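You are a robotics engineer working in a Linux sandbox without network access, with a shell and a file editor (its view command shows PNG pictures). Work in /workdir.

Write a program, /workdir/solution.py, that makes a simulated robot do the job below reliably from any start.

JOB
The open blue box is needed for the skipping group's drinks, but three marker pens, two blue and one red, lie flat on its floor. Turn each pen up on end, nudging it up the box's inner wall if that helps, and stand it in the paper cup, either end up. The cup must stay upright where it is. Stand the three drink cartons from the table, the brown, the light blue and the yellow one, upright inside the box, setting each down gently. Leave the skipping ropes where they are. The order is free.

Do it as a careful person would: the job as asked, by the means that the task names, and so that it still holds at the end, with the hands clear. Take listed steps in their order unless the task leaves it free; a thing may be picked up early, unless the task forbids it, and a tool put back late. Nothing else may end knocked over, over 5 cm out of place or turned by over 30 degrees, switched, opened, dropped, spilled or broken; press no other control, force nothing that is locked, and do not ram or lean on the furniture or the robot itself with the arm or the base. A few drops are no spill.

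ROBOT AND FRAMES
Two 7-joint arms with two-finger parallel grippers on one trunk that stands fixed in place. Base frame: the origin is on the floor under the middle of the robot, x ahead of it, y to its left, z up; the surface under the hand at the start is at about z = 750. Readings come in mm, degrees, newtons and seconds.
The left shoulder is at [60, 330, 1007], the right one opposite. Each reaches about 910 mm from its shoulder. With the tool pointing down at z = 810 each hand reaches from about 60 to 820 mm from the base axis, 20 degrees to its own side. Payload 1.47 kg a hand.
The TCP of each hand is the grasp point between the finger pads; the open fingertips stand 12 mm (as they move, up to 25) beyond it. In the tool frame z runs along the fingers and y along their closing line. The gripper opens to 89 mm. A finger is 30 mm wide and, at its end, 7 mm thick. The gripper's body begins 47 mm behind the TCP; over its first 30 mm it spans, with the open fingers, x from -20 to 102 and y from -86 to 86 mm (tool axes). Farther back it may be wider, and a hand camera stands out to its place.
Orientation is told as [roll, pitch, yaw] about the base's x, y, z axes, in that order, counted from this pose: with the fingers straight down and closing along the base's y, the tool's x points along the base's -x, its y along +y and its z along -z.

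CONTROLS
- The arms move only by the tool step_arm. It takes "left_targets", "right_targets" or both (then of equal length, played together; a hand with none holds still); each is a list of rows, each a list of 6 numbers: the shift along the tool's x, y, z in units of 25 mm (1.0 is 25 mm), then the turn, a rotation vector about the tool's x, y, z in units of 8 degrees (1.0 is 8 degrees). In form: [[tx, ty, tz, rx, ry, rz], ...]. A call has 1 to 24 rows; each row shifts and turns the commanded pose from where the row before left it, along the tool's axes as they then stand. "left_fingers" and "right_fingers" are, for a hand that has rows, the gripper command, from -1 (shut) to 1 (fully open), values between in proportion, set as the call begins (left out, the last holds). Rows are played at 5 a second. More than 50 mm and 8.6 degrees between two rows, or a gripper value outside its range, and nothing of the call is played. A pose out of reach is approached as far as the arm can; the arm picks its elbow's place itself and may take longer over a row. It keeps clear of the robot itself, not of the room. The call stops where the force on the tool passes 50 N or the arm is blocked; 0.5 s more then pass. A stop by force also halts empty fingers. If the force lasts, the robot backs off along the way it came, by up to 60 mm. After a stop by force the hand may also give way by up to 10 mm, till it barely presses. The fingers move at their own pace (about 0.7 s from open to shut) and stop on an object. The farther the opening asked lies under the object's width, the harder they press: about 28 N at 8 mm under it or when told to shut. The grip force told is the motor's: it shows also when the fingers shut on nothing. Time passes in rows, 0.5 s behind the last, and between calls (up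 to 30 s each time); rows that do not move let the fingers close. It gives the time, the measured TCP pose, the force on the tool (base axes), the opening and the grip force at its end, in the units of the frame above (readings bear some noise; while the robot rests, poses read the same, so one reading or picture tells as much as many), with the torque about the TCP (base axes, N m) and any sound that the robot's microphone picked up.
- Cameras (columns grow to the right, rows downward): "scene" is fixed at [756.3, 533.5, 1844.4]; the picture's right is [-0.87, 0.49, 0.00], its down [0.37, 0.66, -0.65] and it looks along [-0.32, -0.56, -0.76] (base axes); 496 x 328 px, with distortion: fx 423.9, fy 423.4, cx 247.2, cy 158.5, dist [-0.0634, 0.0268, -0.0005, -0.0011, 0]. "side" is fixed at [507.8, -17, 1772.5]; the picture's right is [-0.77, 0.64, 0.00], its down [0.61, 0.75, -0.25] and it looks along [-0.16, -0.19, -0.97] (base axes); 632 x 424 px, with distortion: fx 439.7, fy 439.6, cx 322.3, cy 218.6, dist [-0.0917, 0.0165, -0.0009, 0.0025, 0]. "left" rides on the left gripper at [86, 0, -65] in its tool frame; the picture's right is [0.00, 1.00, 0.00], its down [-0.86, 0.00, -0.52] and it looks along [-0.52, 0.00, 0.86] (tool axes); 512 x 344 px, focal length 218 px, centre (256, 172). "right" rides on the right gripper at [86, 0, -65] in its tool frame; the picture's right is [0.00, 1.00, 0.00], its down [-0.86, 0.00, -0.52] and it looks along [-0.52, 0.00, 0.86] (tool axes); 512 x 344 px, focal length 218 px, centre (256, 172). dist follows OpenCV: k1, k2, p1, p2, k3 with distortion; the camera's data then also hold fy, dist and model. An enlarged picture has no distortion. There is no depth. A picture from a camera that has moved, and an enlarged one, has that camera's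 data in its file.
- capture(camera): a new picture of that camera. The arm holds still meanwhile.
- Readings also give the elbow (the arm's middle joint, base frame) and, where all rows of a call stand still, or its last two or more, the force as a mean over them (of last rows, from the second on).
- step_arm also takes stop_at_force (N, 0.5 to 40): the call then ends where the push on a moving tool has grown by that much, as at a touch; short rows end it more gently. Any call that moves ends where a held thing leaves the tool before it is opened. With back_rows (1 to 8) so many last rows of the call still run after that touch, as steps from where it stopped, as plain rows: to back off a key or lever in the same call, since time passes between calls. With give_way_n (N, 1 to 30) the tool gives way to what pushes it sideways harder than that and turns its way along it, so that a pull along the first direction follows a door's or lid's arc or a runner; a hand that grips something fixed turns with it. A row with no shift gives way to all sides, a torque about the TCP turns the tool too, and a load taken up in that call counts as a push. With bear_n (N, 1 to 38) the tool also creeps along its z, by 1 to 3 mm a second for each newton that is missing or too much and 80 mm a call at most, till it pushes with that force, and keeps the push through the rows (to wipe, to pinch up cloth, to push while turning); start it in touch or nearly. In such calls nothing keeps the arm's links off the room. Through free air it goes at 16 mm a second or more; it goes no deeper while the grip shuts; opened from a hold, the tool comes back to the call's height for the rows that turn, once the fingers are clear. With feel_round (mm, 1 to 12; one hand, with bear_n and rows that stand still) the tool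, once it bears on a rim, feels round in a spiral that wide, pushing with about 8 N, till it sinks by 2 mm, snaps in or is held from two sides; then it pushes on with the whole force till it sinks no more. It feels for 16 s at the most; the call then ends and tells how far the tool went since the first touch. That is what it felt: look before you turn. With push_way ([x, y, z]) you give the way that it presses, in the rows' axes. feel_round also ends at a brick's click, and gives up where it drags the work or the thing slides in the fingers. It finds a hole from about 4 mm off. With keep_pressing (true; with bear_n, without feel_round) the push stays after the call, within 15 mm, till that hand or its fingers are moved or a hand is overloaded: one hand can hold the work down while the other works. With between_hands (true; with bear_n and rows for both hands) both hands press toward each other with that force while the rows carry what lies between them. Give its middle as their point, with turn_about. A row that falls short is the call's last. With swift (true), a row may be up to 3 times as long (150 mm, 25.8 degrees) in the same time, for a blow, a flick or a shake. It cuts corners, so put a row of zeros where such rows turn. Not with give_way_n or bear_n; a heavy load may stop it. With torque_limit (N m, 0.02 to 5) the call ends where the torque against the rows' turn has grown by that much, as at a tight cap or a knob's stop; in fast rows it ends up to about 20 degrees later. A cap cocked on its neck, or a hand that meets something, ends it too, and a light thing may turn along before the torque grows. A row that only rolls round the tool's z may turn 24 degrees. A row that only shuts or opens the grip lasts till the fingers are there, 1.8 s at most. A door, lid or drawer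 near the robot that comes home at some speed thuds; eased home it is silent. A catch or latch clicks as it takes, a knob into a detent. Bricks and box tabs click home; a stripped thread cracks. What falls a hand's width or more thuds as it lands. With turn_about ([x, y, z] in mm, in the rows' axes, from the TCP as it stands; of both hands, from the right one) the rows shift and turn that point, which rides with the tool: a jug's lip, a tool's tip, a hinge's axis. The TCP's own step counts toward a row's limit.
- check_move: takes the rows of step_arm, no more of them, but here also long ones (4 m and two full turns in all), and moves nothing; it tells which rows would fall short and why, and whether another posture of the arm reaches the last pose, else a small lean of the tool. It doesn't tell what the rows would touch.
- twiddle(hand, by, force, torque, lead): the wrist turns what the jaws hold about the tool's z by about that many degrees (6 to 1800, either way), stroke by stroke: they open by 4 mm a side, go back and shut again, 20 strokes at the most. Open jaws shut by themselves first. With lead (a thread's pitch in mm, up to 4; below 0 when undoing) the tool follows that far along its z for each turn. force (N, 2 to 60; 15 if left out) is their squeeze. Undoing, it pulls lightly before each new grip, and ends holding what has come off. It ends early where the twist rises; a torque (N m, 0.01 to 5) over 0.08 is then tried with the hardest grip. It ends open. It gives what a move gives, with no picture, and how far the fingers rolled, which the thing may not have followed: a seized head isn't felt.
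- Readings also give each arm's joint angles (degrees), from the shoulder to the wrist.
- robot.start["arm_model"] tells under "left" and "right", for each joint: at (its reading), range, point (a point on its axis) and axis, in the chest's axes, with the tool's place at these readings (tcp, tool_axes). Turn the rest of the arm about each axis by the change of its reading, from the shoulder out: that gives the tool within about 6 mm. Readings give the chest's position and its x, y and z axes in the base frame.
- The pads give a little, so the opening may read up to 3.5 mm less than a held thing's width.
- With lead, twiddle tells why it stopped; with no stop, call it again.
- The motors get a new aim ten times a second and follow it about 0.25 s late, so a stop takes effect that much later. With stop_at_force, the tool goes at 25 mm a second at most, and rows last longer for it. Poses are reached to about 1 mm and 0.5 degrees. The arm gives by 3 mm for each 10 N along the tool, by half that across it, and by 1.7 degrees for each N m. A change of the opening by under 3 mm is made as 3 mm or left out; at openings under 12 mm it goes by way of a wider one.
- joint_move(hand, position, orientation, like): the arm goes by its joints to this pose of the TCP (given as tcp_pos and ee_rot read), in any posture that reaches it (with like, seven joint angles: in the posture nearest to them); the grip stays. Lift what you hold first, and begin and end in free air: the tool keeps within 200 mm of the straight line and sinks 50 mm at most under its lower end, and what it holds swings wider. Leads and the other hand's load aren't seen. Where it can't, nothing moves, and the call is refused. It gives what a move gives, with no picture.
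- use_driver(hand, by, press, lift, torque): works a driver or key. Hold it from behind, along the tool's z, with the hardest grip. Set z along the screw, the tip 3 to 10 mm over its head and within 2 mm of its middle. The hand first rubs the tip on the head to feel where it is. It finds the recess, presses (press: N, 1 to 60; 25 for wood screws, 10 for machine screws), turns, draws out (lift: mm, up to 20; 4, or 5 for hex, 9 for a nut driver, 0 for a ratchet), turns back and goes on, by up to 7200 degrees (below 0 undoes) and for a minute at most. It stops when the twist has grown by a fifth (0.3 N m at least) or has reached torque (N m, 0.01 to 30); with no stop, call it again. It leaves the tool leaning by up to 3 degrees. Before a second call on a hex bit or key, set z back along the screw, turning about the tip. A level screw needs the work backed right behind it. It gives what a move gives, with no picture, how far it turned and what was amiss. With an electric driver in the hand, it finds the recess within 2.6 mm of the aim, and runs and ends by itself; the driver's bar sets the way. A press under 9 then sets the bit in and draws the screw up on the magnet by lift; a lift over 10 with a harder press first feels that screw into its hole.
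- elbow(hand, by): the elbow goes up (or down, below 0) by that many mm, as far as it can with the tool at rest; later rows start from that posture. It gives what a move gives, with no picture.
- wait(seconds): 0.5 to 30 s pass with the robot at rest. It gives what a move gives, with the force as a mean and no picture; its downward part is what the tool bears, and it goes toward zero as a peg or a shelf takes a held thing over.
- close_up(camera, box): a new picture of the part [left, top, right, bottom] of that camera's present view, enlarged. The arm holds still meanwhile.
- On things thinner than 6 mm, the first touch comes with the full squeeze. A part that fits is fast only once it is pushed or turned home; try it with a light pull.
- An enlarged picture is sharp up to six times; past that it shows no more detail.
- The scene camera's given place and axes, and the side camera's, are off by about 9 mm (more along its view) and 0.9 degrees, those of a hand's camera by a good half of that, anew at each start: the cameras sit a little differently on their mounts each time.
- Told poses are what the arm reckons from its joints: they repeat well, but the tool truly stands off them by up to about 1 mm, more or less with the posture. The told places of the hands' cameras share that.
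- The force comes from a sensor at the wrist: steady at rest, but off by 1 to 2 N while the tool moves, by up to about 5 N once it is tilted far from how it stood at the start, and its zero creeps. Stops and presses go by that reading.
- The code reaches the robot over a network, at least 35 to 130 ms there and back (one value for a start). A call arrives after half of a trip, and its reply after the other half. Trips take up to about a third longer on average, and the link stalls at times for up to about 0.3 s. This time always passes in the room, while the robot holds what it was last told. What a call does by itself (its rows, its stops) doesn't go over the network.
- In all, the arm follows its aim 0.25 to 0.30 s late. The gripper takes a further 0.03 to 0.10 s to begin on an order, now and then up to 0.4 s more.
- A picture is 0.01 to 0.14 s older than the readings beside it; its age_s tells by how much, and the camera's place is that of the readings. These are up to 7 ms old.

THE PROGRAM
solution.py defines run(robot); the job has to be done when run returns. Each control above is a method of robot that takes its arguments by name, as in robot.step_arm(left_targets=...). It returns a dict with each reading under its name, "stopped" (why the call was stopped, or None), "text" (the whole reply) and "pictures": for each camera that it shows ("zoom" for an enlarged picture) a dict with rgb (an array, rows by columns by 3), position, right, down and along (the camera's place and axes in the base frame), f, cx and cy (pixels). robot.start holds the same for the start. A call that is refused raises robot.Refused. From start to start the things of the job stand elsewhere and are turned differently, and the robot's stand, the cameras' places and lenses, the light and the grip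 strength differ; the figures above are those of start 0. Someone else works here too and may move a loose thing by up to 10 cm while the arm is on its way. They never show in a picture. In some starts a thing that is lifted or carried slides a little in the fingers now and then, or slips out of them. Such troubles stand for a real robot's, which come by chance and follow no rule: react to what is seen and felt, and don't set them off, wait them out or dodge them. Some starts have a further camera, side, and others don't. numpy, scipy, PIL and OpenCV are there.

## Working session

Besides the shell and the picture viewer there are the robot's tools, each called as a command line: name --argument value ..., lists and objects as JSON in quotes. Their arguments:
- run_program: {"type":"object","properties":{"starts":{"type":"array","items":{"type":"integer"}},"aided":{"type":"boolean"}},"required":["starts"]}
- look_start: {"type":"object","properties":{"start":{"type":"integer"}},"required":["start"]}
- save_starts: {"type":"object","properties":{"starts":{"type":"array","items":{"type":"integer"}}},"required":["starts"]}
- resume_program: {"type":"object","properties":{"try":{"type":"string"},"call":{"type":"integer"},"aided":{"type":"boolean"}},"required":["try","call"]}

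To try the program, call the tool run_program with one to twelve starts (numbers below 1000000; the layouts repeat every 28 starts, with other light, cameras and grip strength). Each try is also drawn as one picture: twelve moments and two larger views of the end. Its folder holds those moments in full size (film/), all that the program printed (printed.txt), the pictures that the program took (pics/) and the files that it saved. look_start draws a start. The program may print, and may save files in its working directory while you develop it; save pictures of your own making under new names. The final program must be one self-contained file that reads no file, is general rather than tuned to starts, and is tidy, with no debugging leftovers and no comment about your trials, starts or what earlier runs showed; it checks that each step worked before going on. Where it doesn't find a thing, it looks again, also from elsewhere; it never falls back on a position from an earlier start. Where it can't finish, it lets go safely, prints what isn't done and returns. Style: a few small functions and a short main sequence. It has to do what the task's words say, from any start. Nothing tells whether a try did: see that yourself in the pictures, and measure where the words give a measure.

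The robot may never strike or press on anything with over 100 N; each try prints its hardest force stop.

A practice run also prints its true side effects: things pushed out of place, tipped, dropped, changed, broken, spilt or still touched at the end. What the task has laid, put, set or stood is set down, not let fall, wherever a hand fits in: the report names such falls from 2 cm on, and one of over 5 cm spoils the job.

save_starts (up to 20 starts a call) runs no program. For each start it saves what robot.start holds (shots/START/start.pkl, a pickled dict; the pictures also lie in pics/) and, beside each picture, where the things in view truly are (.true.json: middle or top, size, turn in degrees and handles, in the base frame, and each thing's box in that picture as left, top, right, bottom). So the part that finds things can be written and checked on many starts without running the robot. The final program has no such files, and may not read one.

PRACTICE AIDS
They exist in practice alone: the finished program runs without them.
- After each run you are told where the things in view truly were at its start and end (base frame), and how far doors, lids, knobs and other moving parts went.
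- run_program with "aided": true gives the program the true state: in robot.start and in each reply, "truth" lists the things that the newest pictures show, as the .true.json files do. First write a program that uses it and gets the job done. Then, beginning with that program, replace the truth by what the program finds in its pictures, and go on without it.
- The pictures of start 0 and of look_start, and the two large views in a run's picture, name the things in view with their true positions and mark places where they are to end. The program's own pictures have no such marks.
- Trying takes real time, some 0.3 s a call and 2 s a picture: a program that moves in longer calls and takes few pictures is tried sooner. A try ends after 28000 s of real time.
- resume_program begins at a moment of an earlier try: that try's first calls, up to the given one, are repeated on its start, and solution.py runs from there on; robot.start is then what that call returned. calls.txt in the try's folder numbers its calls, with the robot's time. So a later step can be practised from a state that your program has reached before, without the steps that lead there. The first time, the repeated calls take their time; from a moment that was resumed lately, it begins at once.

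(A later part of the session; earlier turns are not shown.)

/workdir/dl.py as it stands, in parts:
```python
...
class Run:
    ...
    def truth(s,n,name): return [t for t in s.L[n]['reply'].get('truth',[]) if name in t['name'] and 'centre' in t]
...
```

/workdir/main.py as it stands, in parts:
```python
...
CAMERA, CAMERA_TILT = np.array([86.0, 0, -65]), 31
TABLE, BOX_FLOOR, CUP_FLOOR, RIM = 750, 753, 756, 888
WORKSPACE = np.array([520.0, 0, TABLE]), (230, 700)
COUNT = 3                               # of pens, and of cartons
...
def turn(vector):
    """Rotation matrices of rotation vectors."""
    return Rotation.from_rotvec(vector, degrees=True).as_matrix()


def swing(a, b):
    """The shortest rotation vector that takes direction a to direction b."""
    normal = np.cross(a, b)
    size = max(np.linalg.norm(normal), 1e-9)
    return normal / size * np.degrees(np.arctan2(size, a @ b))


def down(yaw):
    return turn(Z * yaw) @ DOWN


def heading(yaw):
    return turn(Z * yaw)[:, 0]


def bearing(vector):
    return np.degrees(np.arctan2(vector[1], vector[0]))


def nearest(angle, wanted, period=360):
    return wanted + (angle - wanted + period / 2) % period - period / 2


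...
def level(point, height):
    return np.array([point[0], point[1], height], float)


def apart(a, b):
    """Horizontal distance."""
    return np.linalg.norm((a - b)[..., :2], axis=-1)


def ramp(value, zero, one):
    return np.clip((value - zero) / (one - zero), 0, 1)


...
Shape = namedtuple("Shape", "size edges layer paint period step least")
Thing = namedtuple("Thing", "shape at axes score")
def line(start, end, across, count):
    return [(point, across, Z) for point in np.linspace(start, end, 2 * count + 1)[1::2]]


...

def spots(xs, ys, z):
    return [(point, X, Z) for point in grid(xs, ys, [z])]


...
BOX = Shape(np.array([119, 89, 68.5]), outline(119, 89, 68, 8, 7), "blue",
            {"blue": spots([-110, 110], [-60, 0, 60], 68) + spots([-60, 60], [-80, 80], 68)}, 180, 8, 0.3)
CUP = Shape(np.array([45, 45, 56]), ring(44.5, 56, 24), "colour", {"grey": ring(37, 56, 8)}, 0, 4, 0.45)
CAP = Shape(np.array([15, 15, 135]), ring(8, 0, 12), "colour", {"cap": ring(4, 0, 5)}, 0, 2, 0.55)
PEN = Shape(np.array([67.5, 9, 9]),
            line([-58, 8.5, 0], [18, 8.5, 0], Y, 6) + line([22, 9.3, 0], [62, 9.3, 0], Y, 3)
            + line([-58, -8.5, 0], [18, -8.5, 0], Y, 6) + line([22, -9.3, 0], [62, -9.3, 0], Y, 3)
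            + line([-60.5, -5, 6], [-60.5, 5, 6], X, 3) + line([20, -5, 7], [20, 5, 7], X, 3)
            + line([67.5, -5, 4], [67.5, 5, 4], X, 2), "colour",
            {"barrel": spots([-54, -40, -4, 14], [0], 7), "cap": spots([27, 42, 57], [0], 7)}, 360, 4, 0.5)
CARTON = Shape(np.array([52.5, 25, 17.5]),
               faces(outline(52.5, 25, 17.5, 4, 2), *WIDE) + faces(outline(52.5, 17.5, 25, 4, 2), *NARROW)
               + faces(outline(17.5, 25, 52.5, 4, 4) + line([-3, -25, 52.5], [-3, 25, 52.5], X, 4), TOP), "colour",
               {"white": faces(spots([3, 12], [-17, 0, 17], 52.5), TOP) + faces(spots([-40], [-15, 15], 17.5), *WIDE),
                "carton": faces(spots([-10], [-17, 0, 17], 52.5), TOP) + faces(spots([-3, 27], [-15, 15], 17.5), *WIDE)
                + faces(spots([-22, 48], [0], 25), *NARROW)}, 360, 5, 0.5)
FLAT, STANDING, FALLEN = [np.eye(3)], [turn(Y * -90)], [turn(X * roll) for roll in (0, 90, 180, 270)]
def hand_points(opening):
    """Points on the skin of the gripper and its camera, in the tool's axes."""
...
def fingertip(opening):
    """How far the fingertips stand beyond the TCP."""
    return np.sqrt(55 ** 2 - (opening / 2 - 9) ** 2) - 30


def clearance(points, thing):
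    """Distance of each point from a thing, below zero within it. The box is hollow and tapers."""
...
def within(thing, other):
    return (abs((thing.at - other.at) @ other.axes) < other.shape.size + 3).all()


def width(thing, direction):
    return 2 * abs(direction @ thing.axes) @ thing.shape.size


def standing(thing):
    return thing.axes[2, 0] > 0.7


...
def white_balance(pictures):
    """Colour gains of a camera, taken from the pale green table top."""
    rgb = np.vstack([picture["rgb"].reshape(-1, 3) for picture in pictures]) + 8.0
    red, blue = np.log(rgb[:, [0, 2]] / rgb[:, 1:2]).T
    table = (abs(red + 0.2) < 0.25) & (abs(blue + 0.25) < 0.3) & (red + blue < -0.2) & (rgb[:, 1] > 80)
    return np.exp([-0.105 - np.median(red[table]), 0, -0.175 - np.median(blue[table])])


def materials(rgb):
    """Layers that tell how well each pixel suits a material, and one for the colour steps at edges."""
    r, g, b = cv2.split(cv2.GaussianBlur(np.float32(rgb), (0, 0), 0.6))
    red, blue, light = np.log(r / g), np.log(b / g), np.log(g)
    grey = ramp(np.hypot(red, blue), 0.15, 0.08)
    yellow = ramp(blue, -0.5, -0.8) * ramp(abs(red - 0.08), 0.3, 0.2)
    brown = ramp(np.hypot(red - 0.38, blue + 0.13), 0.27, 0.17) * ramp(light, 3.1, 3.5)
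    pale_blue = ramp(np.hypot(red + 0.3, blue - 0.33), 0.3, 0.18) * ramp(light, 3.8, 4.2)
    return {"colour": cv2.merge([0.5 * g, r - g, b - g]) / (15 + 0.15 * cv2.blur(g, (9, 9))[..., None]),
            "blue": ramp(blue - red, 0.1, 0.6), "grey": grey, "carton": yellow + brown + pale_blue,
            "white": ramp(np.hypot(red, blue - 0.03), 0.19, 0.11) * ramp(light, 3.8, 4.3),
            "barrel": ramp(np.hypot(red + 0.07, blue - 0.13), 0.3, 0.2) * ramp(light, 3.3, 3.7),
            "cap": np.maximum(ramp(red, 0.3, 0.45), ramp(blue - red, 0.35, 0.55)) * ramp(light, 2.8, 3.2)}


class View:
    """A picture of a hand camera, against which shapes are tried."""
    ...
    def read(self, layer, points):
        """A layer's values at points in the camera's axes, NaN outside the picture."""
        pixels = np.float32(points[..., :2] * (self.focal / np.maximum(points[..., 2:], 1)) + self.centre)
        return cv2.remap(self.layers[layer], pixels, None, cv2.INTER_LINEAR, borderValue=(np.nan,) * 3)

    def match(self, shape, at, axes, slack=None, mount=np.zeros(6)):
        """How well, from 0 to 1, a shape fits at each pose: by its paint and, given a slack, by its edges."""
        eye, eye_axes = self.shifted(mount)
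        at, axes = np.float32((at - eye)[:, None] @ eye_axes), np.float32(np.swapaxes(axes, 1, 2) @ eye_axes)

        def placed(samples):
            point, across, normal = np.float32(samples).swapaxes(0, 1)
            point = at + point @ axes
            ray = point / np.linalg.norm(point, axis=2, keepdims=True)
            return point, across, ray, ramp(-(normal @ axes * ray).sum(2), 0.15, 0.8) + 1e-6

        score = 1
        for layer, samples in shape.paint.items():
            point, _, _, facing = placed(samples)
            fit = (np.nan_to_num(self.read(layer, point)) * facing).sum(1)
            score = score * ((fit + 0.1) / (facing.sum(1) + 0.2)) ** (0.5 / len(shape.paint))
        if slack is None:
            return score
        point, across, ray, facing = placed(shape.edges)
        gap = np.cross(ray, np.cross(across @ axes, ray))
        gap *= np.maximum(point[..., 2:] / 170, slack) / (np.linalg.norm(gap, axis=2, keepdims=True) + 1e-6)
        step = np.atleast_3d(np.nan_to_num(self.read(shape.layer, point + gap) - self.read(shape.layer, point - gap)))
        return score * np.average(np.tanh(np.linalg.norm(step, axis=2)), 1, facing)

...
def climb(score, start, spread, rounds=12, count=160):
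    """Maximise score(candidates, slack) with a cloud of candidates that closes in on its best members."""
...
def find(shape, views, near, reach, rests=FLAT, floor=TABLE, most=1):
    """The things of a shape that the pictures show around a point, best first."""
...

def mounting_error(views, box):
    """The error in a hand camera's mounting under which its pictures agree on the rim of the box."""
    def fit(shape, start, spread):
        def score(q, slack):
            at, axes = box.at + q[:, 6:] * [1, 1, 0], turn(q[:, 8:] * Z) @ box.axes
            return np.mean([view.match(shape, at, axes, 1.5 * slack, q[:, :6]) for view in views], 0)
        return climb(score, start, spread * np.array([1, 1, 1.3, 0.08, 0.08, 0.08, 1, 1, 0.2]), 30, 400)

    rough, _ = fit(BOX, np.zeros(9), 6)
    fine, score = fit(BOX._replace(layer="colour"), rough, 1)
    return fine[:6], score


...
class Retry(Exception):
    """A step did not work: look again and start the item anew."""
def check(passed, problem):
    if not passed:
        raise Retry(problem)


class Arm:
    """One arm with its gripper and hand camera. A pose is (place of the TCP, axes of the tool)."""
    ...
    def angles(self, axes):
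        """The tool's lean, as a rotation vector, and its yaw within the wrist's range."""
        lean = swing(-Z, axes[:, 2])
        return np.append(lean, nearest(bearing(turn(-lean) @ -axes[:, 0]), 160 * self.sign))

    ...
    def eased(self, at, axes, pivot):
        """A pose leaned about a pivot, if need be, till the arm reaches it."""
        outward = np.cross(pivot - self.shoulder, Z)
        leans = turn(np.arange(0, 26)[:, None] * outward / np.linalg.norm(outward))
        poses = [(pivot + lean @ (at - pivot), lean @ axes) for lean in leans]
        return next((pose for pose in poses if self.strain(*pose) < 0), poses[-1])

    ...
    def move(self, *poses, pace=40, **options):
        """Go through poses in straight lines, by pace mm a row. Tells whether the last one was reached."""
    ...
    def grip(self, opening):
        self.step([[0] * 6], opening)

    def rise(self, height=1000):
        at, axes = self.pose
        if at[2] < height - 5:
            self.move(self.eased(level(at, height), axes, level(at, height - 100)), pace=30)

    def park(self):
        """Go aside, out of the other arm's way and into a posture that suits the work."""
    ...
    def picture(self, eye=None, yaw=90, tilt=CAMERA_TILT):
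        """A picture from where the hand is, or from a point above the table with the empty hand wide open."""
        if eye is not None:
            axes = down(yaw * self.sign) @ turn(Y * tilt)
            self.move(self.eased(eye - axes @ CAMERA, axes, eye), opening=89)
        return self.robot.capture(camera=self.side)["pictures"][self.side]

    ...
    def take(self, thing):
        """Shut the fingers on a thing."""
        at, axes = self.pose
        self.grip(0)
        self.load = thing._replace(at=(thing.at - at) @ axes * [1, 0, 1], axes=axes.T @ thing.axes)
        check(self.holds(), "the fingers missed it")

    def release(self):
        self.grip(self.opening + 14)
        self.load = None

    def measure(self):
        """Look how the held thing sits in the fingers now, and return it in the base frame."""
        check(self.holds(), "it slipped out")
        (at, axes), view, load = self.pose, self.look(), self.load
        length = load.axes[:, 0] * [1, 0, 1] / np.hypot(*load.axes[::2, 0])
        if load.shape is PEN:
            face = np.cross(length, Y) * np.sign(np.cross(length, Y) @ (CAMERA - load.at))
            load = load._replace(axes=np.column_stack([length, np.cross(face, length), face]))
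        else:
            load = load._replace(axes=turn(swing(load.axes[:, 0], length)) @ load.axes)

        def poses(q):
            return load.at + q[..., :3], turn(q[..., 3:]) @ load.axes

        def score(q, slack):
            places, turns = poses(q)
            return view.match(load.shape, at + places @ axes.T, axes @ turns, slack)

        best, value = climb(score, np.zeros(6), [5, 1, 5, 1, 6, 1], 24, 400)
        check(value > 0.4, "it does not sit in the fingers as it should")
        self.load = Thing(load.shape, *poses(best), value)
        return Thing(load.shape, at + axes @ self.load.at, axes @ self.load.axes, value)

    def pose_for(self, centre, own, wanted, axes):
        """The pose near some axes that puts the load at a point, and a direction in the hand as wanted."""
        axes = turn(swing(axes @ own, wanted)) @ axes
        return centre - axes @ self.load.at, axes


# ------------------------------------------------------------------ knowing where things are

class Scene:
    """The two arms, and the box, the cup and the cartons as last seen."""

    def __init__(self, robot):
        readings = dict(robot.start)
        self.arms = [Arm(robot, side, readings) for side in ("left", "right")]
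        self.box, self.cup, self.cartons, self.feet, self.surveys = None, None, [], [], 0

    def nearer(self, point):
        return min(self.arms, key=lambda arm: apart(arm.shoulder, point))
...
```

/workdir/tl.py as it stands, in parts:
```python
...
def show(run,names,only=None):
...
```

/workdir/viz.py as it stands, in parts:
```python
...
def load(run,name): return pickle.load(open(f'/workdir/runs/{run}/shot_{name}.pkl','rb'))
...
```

View /tmp/m.png

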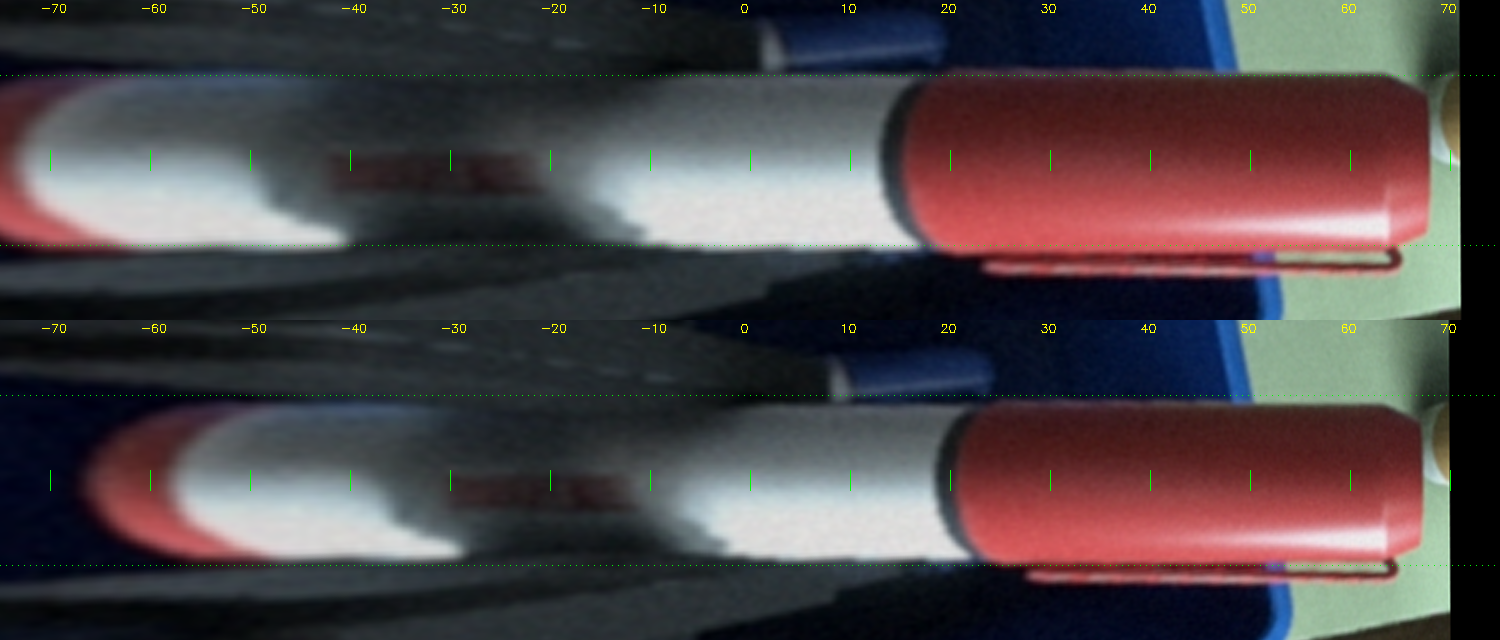

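```bash
cd /workdir && python - <<'E'
s=open('main.py').read()
# --- shapes
a=s.index("PEN = Shape("); b=s.index("CARTON = Shape(")
s=s[:a]+'''PEN = Shape(np.array([67.5, 9, 9]),
            [sample for side in (1, -1) for sample in line([-58, 8.7 * side, 0], [16, 8.7 * side, 0], Y, 6)
             + line([22, 9 * side, 0], [62, 9 * side, 0], Y, 3) + arc(67.5 * side, 7.3, [-0.5 * side, 0, 0.87])
             + arc(67.5 * side, -7.3, X * side)] + 2 * (arc(-60, 8.7, Z) + arc(18, 8.7, Z)), "colour",
            {"barrel": spots([-54, -40, -4, 12], [0], 8), "cap": spots([27, 42, 57], [0], 8)}, 360, 4, 0.5)
'''+s[b:]
s=s.replace('''def spots(xs''','''def arc(x, radius, normal):
    return [([x, 0.35 * side * radius, 0.94 * radius], X, normal) for side in (1, -1)]


def spots(xs''')
s=s.replace('"blue": ramp(blue - red, 0.1, 0.6)','"blue": 2 * ramp(blue - red, 0.1, 0.6)').replace("fit = (np.nan_to_num(self.read(layer, point)) * facing).sum(1)","fit = (np.nan_to_num(self.read(layer, point)).clip(0, 1) * facing).sum(1)")
s=s.replace("180, 8, 0.3)","180, 8, 0.35)")
s=s.replace('''def mounting_error(''','''def refit(thing, view):
    """A known thing as a new picture shows it, where it was or up to 12 cm off. None if it does not show."""
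    found = find(thing.shape, [view], thing.at, 120, [thing.axes], thing.at[2] - width(thing, Z) / 2,
                 COUNT if thing.shape is PEN or thing.shape is CARTON else 1)
    return min(found, key=lambda other: apart(other.at, thing.at), default=None)


def mounting_error(''')
s=s.replace("self.move(self.eased(eye - axes @ CAMERA, axes, eye), opening=89)","self.move(self.eased(eye - axes @ CAMERA, axes, eye), opening=None if self.load else 89)")
s=s.replace("or from a point above the table with the empty hand wide open","or from a point above the table")
a=s.index("    def measure(self):")
s=s[:a]+'''    def measure(self):
        """Look how the held thing sits in the fingers now, and return it in the base frame."""
        check(self.holds(), "it slipped out")
        (at, axes), view, load = self.pose, self.look(), self.load
        spread = np.array([5, 1, 5, 1.5, 7, 1.5])

        def score(q, slack):
            fit = view.match(load.shape, at + (load.at + q[:, :3]) @ axes.T, axes @ turn(q[:, 3:]) @ load.axes, slack)
            return fit / (1 + 0.005 * np.square(q / spread).sum(1))

        best, value = climb(score, np.zeros(6), spread, 24, 400)
        check(value > 0.4, "it does not sit in the fingers as it should")
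        self.load = Thing(load.shape, load.at + best[:3], turn(best[3:]) @ load.axes, value)
        return Thing(load.shape, at + axes @ self.load.at, axes @ self.load.axes, value)

    def pose_for(self, centre, direction, axes):
        """The pose, close to the given axes, that puts the held thing's middle at a point and its length
        along a direction."""
        length = axes @ self.load.axes[:, 0]
        axes = turn(swing(length * np.sign(length @ direction), direction)) @ axes
        return centre - axes @ self.load.at, axes


# ------------------------------------------------------------------ knowing where things are

class Scene:
    """The two arms, the things as last seen, and what has been set down where."""

    def __init__(self, robot):
        readings = dict(robot.start)
        self.arms = [Arm(robot, side, readings) for side in ("left", "right")]
        self.box, self.cup, self.cartons, self.surveys = None, None, [], 0
        self.pen_sides = []             # bearings, from the cup's middle, of the pens stood in it
        self.slots = []                 # places along the box of the cartons stood in it

    def arm_for(self, thing):
        """The arm on that side of the box on which a thing is."""
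        return self.arms[int(thing.at[1] < self.box.at[1])]

    def other(self, arm):
        return self.arms[arm is self.arms[0]]

    def holder(self):
        return next((arm for arm in self.arms if arm.holds()), None)

    def inside(self, thing):
        return within(thing, self.box)

    def obstacles(self, target):
        cup = [self.cup._replace(at=self.cup.at + 30 * Z)] if self.cup else []
        return [self.box] + cup + [carton for carton in self.cartons if not within(carton, target)]


def survey(scene):
    """Pictures of the whole work area, from other points each time."""
    views, shift = [], (0, 50, -40)[scene.surveys % 3]
    scene.surveys += 1
    for arm in scene.arms:
        pictures = [arm.picture(np.array([x + shift, y * arm.sign, 1230.0]))
                    for x, y in ((440, 570), (500, 400), (430, 230), (500, 60))]
        arm.park()
        arm.gains = white_balance(pictures)
        views += [View(picture, arm.gains, arm.mount) for picture in pictures]
    scene.box = next(iter(find(BOX, views, *WORKSPACE)), None)
    check(scene.box, "the box is not to be seen")
    return views


def calibrate(scene):
    """Measure how each hand camera sits on its mount."""
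    survey(scene)
    for arm in scene.arms:
        views = [View(arm.picture(level(scene.box.at + [x, y * arm.sign, 0], z), yaw, tilt), arm.gains, np.zeros(6))
                 for x, y, z, yaw, tilt in ((0, 0, 1200, 90, 31), (-30, 30, 1090, 60, 31), (0, -50, 1100, 90, 5),
                                            (0, 20, 1150, 130, 31), (-40, 0, 1100, 200, 31))]
        arm.park()
        arm.mount, score = mounting_error(views, refit(scene.box, views[0]) or scene.box)
        check(score > 0.7, "the pictures of the box do not agree")


def take_stock(scene):
    """Survey the table for the cup and the cartons. Returns the pictures."""
    views = survey(scene)
    scene.cup = next(iter(find(CUP, views, *WORKSPACE)), None)
    scene.cartons = find(CARTON, views, *WORKSPACE, STANDING, most=COUNT)
    if len(scene.cartons) < COUNT:
        scene.cartons = find(CARTON, views, *WORKSPACE, STANDING + FALLEN, most=COUNT)
    return views


def look_again(arm, thing):
    """Look down on a thing that may have been moved. Returns it as it is now, and the picture."""
    for shift in ([0, 0, 0], [0, 30, 0], [50, 60, 0], [-50, -40, 0]):
        view = arm.look(level(thing.at + np.multiply(shift, arm.sign), 1150))
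        seen = refit(thing, view)
        if seen and apart(seen.at, thing.at) < 15:
            return seen, view
        thing = seen or thing
    raise Retry("a thing is no longer where it was")


def approach(arm, thing, pose_over, opening=None):
    """Bring the hand over a thing, following it if it has been moved. Returns it as seen from there, and the picture."""
    for _ in range(3):
        check(arm.move(*pose_over(thing), opening=opening), "the hand did not get there")
        view = arm.look()
        seen = refit(thing, view)
        if seen and apart(seen.at, thing.at) < 8:
            return seen, view
        arm.rise()
        thing, _ = look_again(arm, thing)
    raise Retry("a thing does not stay in sight")


# ------------------------------------------------------------------ taking things

def hand_clearance(pose, opening, obstacles):
    points = pose[0] + hand_points(opening) @ pose[1].T
    return min(clearance(points, obstacle).min() for obstacle in obstacles)


def overlap(thing):
    """How far the fingers reach over the end of a thing that they hold upright."""
    return 22 if thing.shape is PEN else 31


def end_grip(thing, head, span):
    """Where the TCP goes to take a thing by one end."""
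    return thing.at + head * (thing.shape.size[0] - overlap(thing) + fingertip(span))


class LyingGrasp:
    """A way to take a lying thing crosswise with one end left free. In the box the hand leans to straddle it,
    then sweeps it from the wall to the middle, where there is room to stand upright and shut."""

    def __init__(self, scene, arm, thing, end, shift, pitch):
        self.head, self.pitch, self.choice = end * thing.axes[:, 0], pitch, (end, shift, pitch)
        across, point = np.cross(Z, self.head), thing.at - shift * self.head
        aside = across * np.clip((point - scene.box.at) @ across, -50, 50) * scene.inside(thing)
        self.span, self.swept = width(thing, across), thing._replace(at=thing.at - aside)
        top = thing.at[2] + width(thing, Z) / 2
        depth = top - min(width(thing, Z) - 1, 26)
        self.enter = [self.pose(point - aside, 0 * aside, 9, height) for height in (RIM + 17, top + 28)]
        self.straddle = [self.pose(point, aside, 9, height)
                         for height in (top + 6, depth + 7 * ramp(np.linalg.norm(aside), 20, 0))]
        self.sweep = [self.pose(point - aside * done, aside * (1 - done), 3, depth) for done in (0.25, 0.5, 0.75, 1)]
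        room = min(hand_clearance(pose, self.span + spare, scene.obstacles(thing))
                   for pose, spare in ((self.straddle[1], 9), (self.sweep[3], 3)))
        strain = max(arm.strain(*pose) for pose in self.enter + self.straddle)
        self.cost = max(6 - room, 0) + max(strain, 0) + 0.1 * pitch + 0.05 * abs(shift - 20) + (end < 0)

    def pose(self, point, aside, spare, height):
        """The fingers round a point that lies aside of the box's middle, with their lowest corner at a height."""
        axes = turn(swing(-Z, aside - 80 * Z)) @ down(bearing(-self.head)) @ turn(Y * self.pitch)
        lowest = point[2] + (hand_points(self.span + spare) @ axes[2]).min()
        return point + axes[:, 2] * (height - lowest) / axes[2, 2], axes


def best_lying_grasp(scene, arm, thing):
    """The grasp with most room, of those that leave the other hand enough of the thing to take."""
    grasps = [LyingGrasp(scene, arm, thing, *choice)
              for choice in product((1, -1) if thing.shape is PEN else (1,), (0, 10, 20, 30), (0, 8, 16, 24))
              if thing.shape.size[0] - overlap(thing) + choice[1] + 1.3 * choice[2] >= 58]
    return min(grasps, key=lambda grasp: grasp.cost)


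def take_lying(scene, arm, thing):
    grasp = best_lying_grasp(scene, arm, thing)
    check(arm.move(grasp.enter[0], opening=grasp.span + 9), "the hand did not get there")
    seen = refit(thing, arm.look())
    check(seen and apart(seen.at, thing.at) < 8 and seen.axes[:, 0] @ thing.axes[:, 0] > 0.98, "it has been moved")
    grasp = LyingGrasp(scene, arm, seen, *grasp.choice)
    try:
        check(arm.move(*grasp.enter, grasp.straddle[0], pace=25), "the way down is blocked")
        check(arm.move(grasp.straddle[1], stop_at_force=4), "the fingers landed on something")
        arm.grip(grasp.span + 3)
        arm.move(*grasp.sweep, pace=5)
        arm.take(grasp.swept)
    finally:
        arm.move(*grasp.enter[::-1], pace=30)
    arm.rise(950)


def take_standing(scene, arm, carton):
    """Take a standing carton by its top, from the side that leaves the fingers most room."""
    def way(carton, quarter, spare):
        axes = down(bearing(carton.axes[:, 2]) + 90 * quarter)
        span = width(carton, axes[:, 1])
        return (end_grip(carton, Z, span), axes), span + spare

    def cost(choice):
        pose, opening = way(carton, *choice)
        return (max(8 - hand_clearance(pose, opening, scene.obstacles(carton)), 0) + 2 * (choice[0] % 2) - 0.2 * choice[1]
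                + max(arm.strain(*pose), 0) + 0.005 * abs(arm.angles(pose[1])[3] - 120 * arm.sign))

    choice = min(product(range(4), (22, 12)), key=cost)
    (at, axes), opening = way(carton, *choice)
    check(arm.move(arm.eased(level(at, 940), axes, at), opening=opening), "the hand did not get there")
    seen = refit(carton, arm.look())
    check(seen and apart(seen.at, carton.at) < 8 and seen.axes[:, 1] @ carton.axes[:, 1] > 0.98, "it has been moved")
    (at, axes), _ = way(seen, *choice)
    check(arm.move((at + 42 * Z, axes)) and arm.move((at, axes), stop_at_force=4), "the fingers landed on something")
    arm.take(seen)
    arm.rise(1005)


def hand_over(scene, giver):
    """Over the box, pass a thing that one hand holds crosswise to the other, which takes it by its end."""
    taker, tilt = scene.other(giver), turn(X * -42 * giver.sign)
    head = tilt @ (-Y * giver.sign)
    giver.move(giver.pose_for(level(scene.box.at, 980), head, tilt @ down(90 * giver.sign)))
    axes, span = turn(swing(Z, head)) @ down(90 * taker.sign), width(giver.load, Y)
    at = end_grip(giver.measure(), head, span)
    ready = [(at + 70 * head + [0, 60 * taker.sign, 40], axes), (at + 45 * head, axes)]
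    try:
        check(taker.move(*ready, opening=span + 22), "the other hand did not get there")
        thing = giver.measure()
        at = end_grip(thing, thing.axes[:, 0] * np.sign(thing.axes[:, 0] @ head), span)
        check(taker.move((at, axes), stop_at_force=5) and giver.holds(), "the other hand did not get round it")
        taker.take(thing)
    except Retry:
        taker.release()
        taker.move(*ready[::-1])
        raise
    giver.release()
    at, axes = giver.pose
    giver.move((at - 60 * axes[:, 2], axes))
    giver.park()
    return taker


# ------------------------------------------------------------------ setting things down

def standing_pose(arm, foot, axis, yaw, lift=0):
    """The pose that stands the held thing on a point along an axis, or holds it that far above."""
    at, axes = arm.pose_for(foot + axis * arm.load.shape.size[0], axis, down(yaw))
    return arm.eased(at + lift * Z, axes, foot + lift * Z)


def set_down(arm, pose, force):
    """Lower the held thing to a pose till it is felt to stand, let go and withdraw."""
    (at, axes), start = pose, arm.pose
    arm.move((at - 5 * Z, axes), stop_at_force=force)
    try:
        check(arm.holds(), "it slipped out")
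        check(arm.pose[0][2] - at[2] < 15, "it met something on the way down")
        arm.release()
    finally:
        arm.move(start, pace=25)


def caps_in(cup, view):
    """Bearings, from the cup's middle, of the pens that stand in it."""
    caps = find(CAP, [view], cup.at, 48, most=COUNT)
    return [bearing(cap.at - cup.at) for cap in caps if apart(cap.at, cup.at) < 55]


def stand_in_cup(scene, arm):
    """Stand the held pen in the cup, leaning on the part of the rim that is farthest from the other pens."""
    yaw = 90 * arm.sign
    check(scene.cup, "the cup is not to be seen")
    arm.move((level(arm.pose[0], 1055), down(yaw)))
    scene.cup, view = approach(arm, scene.cup, lambda cup: [arm.eased(level(cup.at, 1045), down(yaw), cup.at)])
    taken = caps_in(scene.cup, view) + scene.pen_sides
    side = max(yaw + np.arange(0, 360, 10), key=lambda a: min([115] + [abs(nearest(a - b, 0)) for b in taken]))
    foot, axis = level(scene.cup.at, CUP_FLOOR) + 12 * heading(side), turn(heading(side + 90) * 8) @ Z
    arm.measure()
    check(arm.move(standing_pose(arm, foot + 6 * heading(side), axis, yaw, 140)), "the hand did not get there")
    set_down(arm, standing_pose(arm, foot, axis, yaw), 2)
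    scene.pen_sides.append(side)
    caps_in(*look_again(arm, scene.cup))
    arm.park()


def free_slot(scene, arm):
    """The free place along the box that is nearest to the arm."""
    def foot(slot):
        return level(scene.box.at + slot * along(scene.box), BOX_FLOOR + 10)

    others = [carton for carton in scene.cartons if scene.inside(carton)]
    free = [slot for slot in (-58, 0, 58) if slot not in scene.slots and all(clearance(foot(slot), other) > 24 for other in others)]
    check(free, "there is no room in the box")
    return min(free, key=lambda slot: apart(foot(slot), arm.shoulder))


def along(box):
    """The direction of the box's length that points to the robot's left."""
    return box.axes[:, 0] * np.sign(box.axes[1, 0])


def stand_in_box(scene, arm):
    """Stand the held carton on a free place in the box."""
    def pose(box, lift):
        foot = level(box.at + slot * along(box), BOX_FLOOR)
        return standing_pose(arm, foot, Z, bearing(along(box) * arm.sign), lift)

    slot = free_slot(scene, arm)
    scene.box, _ = approach(arm, scene.box, lambda box: [pose(box, 152)])
    arm.measure()
    try:
        check(arm.move(*[pose(scene.box, lift) for lift in (142, 80, 22)], pace=20), "the way down is blocked")
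        set_down(arm, pose(scene.box, 0), 3)
    finally:
        arm.rise(1005)
    scene.slots.append(slot)
    scene.box, view = look_again(arm, scene.box)
    seen = find(CARTON, [view], scene.box.at, 85, STANDING, BOX_FLOOR, COUNT)
    scene.cartons = [c for c in scene.cartons if not scene.inside(c)] + [c for c in seen if scene.inside(c)]
    arm.park()
    check(sum(stowed(scene, carton) for carton in scene.cartons) == len(scene.slots), "a carton does not stand as it should")


def stowed(scene, carton):
    """Whether a carton stands in the box where one was set down."""
    return standing(carton) and any(apart(carton.at, scene.box.at + slot * along(scene.box)) < 15 for slot in scene.slots)


def lay_in_box(scene, arm):
    """Put down in the middle of the box whatever the hand holds."""
    axes = down(bearing(along(scene.box) * arm.sign))
    if not lengthwise(arm.load):
        axes = arm.pose_for(scene.box.at, along(scene.box), axes)[1]
    at = scene.box.at + 20 * arm.sign * along(scene.box)
    arm.move(arm.eased(level(at, 1045), axes, at))
    arm.move((level(at, BOX_FLOOR + 20), axes), stop_at_force=3)
    arm.release()
    arm.rise()


def lengthwise(load):
    return abs(load.axes[2, 0]) > 0.75


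# ------------------------------------------------------------------ the job

def fetch_pen(scene):
    """Take the next loose pen, and return the arm that holds it; None if no pen is left."""
    if len(scene.pen_sides) == COUNT:
        return None
    check(scene.cup, "the cup is not to be seen")
    giver = scene.other(scene.arm_for(scene.cup))
    scene.box, view = look_again(giver, scene.box)
    pens = [pen for pen in find(PEN, [view], scene.box.at, 64, floor=BOX_FLOOR, most=COUNT) if scene.inside(pen)]
    if pens:
        take_lying(scene, giver, min(pens, key=lambda pen: abs((pen.at - scene.box.at) @ pen.axes[:, 1])))
        return giver
    giver.park()
    strays = [pen for pen in find(PEN, take_stock(scene), *WORKSPACE, most=COUNT) if apart(pen.at, scene.cup.at) > 45]
    if not strays:
        return None
    arm = min(scene.arms, key=lambda arm: best_lying_grasp(scene, arm, strays[0]).cost + 3 * (arm is not giver))
    take_lying(scene, arm, look_again(arm, strays[0])[0])
    if arm is not giver:
        lay_in_box(scene, arm)
        arm.park()
        return fetch_pen(scene)
    return arm


def fetch_carton(scene):
    """Take the next carton that is not yet in its place, and return the arm that holds it; None if none is left."""
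    loose = [carton for carton in scene.cartons if not stowed(scene, carton)]
    if not loose:
        check(len(scene.slots) == COUNT, "a carton is not to be seen")
        return None
    carton = min(loose, key=lambda carton: apart(carton.at, scene.box.at))
    if standing(carton):
        arm = scene.arm_for(carton)
    else:
        arm = min(scene.arms, key=lambda arm: best_lying_grasp(scene, arm, carton).cost)
    seen, _ = look_again(arm, carton)
    scene.cartons = [other for other in scene.cartons if other is not carton]
    (take_standing if standing(carton) else take_lying)(scene, arm, seen)
    return arm


def recover(scene):
    """After a step that failed: go on with what is still held, else look at everything anew."""
    for arm in scene.arms:
        if not arm.holds():
            arm.release()
            arm.park()
    if not scene.holder():
        take_stock(scene)
        scene.slots = [slot for slot in scene.slots if any(
            standing(c) and apart(c.at, scene.box.at + slot * along(scene.box)) < 15 for c in scene.cartons)]


def work(scene, fetch, stand):
    """Fetch things and stand them in their place till none is left."""
    failures, in_order = 0, True
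    while failures < 8:
        try:
            if not in_order:
                recover(scene)
            arm = scene.holder() or fetch(scene)
            if not arm:
                return
            stand(scene, arm if lengthwise(arm.load) else hand_over(scene, arm))
            in_order = True
        except Retry as problem:
            print("Trying again:", problem)
            failures, in_order = failures + 1, False


def run(robot):
    scene = Scene(robot)
    for arm in scene.arms[::-1]:
        arm.park()
    calibrate(scene)
    take_stock(scene)
    work(scene, fetch_pen, stand_in_cup)
    work(scene, fetch_carton, stand_in_box)
'''
open('main.py','w').write(s)
E
python - <<'E'
from dl import *
R=Run('010_start100')
for n,at0,ax in ((73,[19,0,17],np.diag([1.,-1,-1])),(83,[0,0,71],turn(Y*90)@np.diag([1.,1,1]))):
    p,Q=R.pose(n); v=R.view(n); t=min(R.truth(n,'marker'),key=lambda t:np.linalg.norm(t['centre']-p))
    class A(Arm):
        def __init__(s): s.load=Thing(PEN,np.array(at0,float),ax,1)
        pose=(p,Q)
        def holds(s): return True
        def look(s): return v
    a=A(); r=a.measure(); print(np.round(a.load.at,1),np.round((t['centre']-p)@Q,1),np.round(a.load.axes[:,0],3),r.score)
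E
```

```text
[21.2  0.8 18.2] [21.   1.9 17.4] [1.    0.005 0.012] 0.6888535152590217
[-5.2  0.3 72.5] [-3.  -0.6 70.2] [ 0.019  0.016 -1.   ] 0.7576058197821824
```

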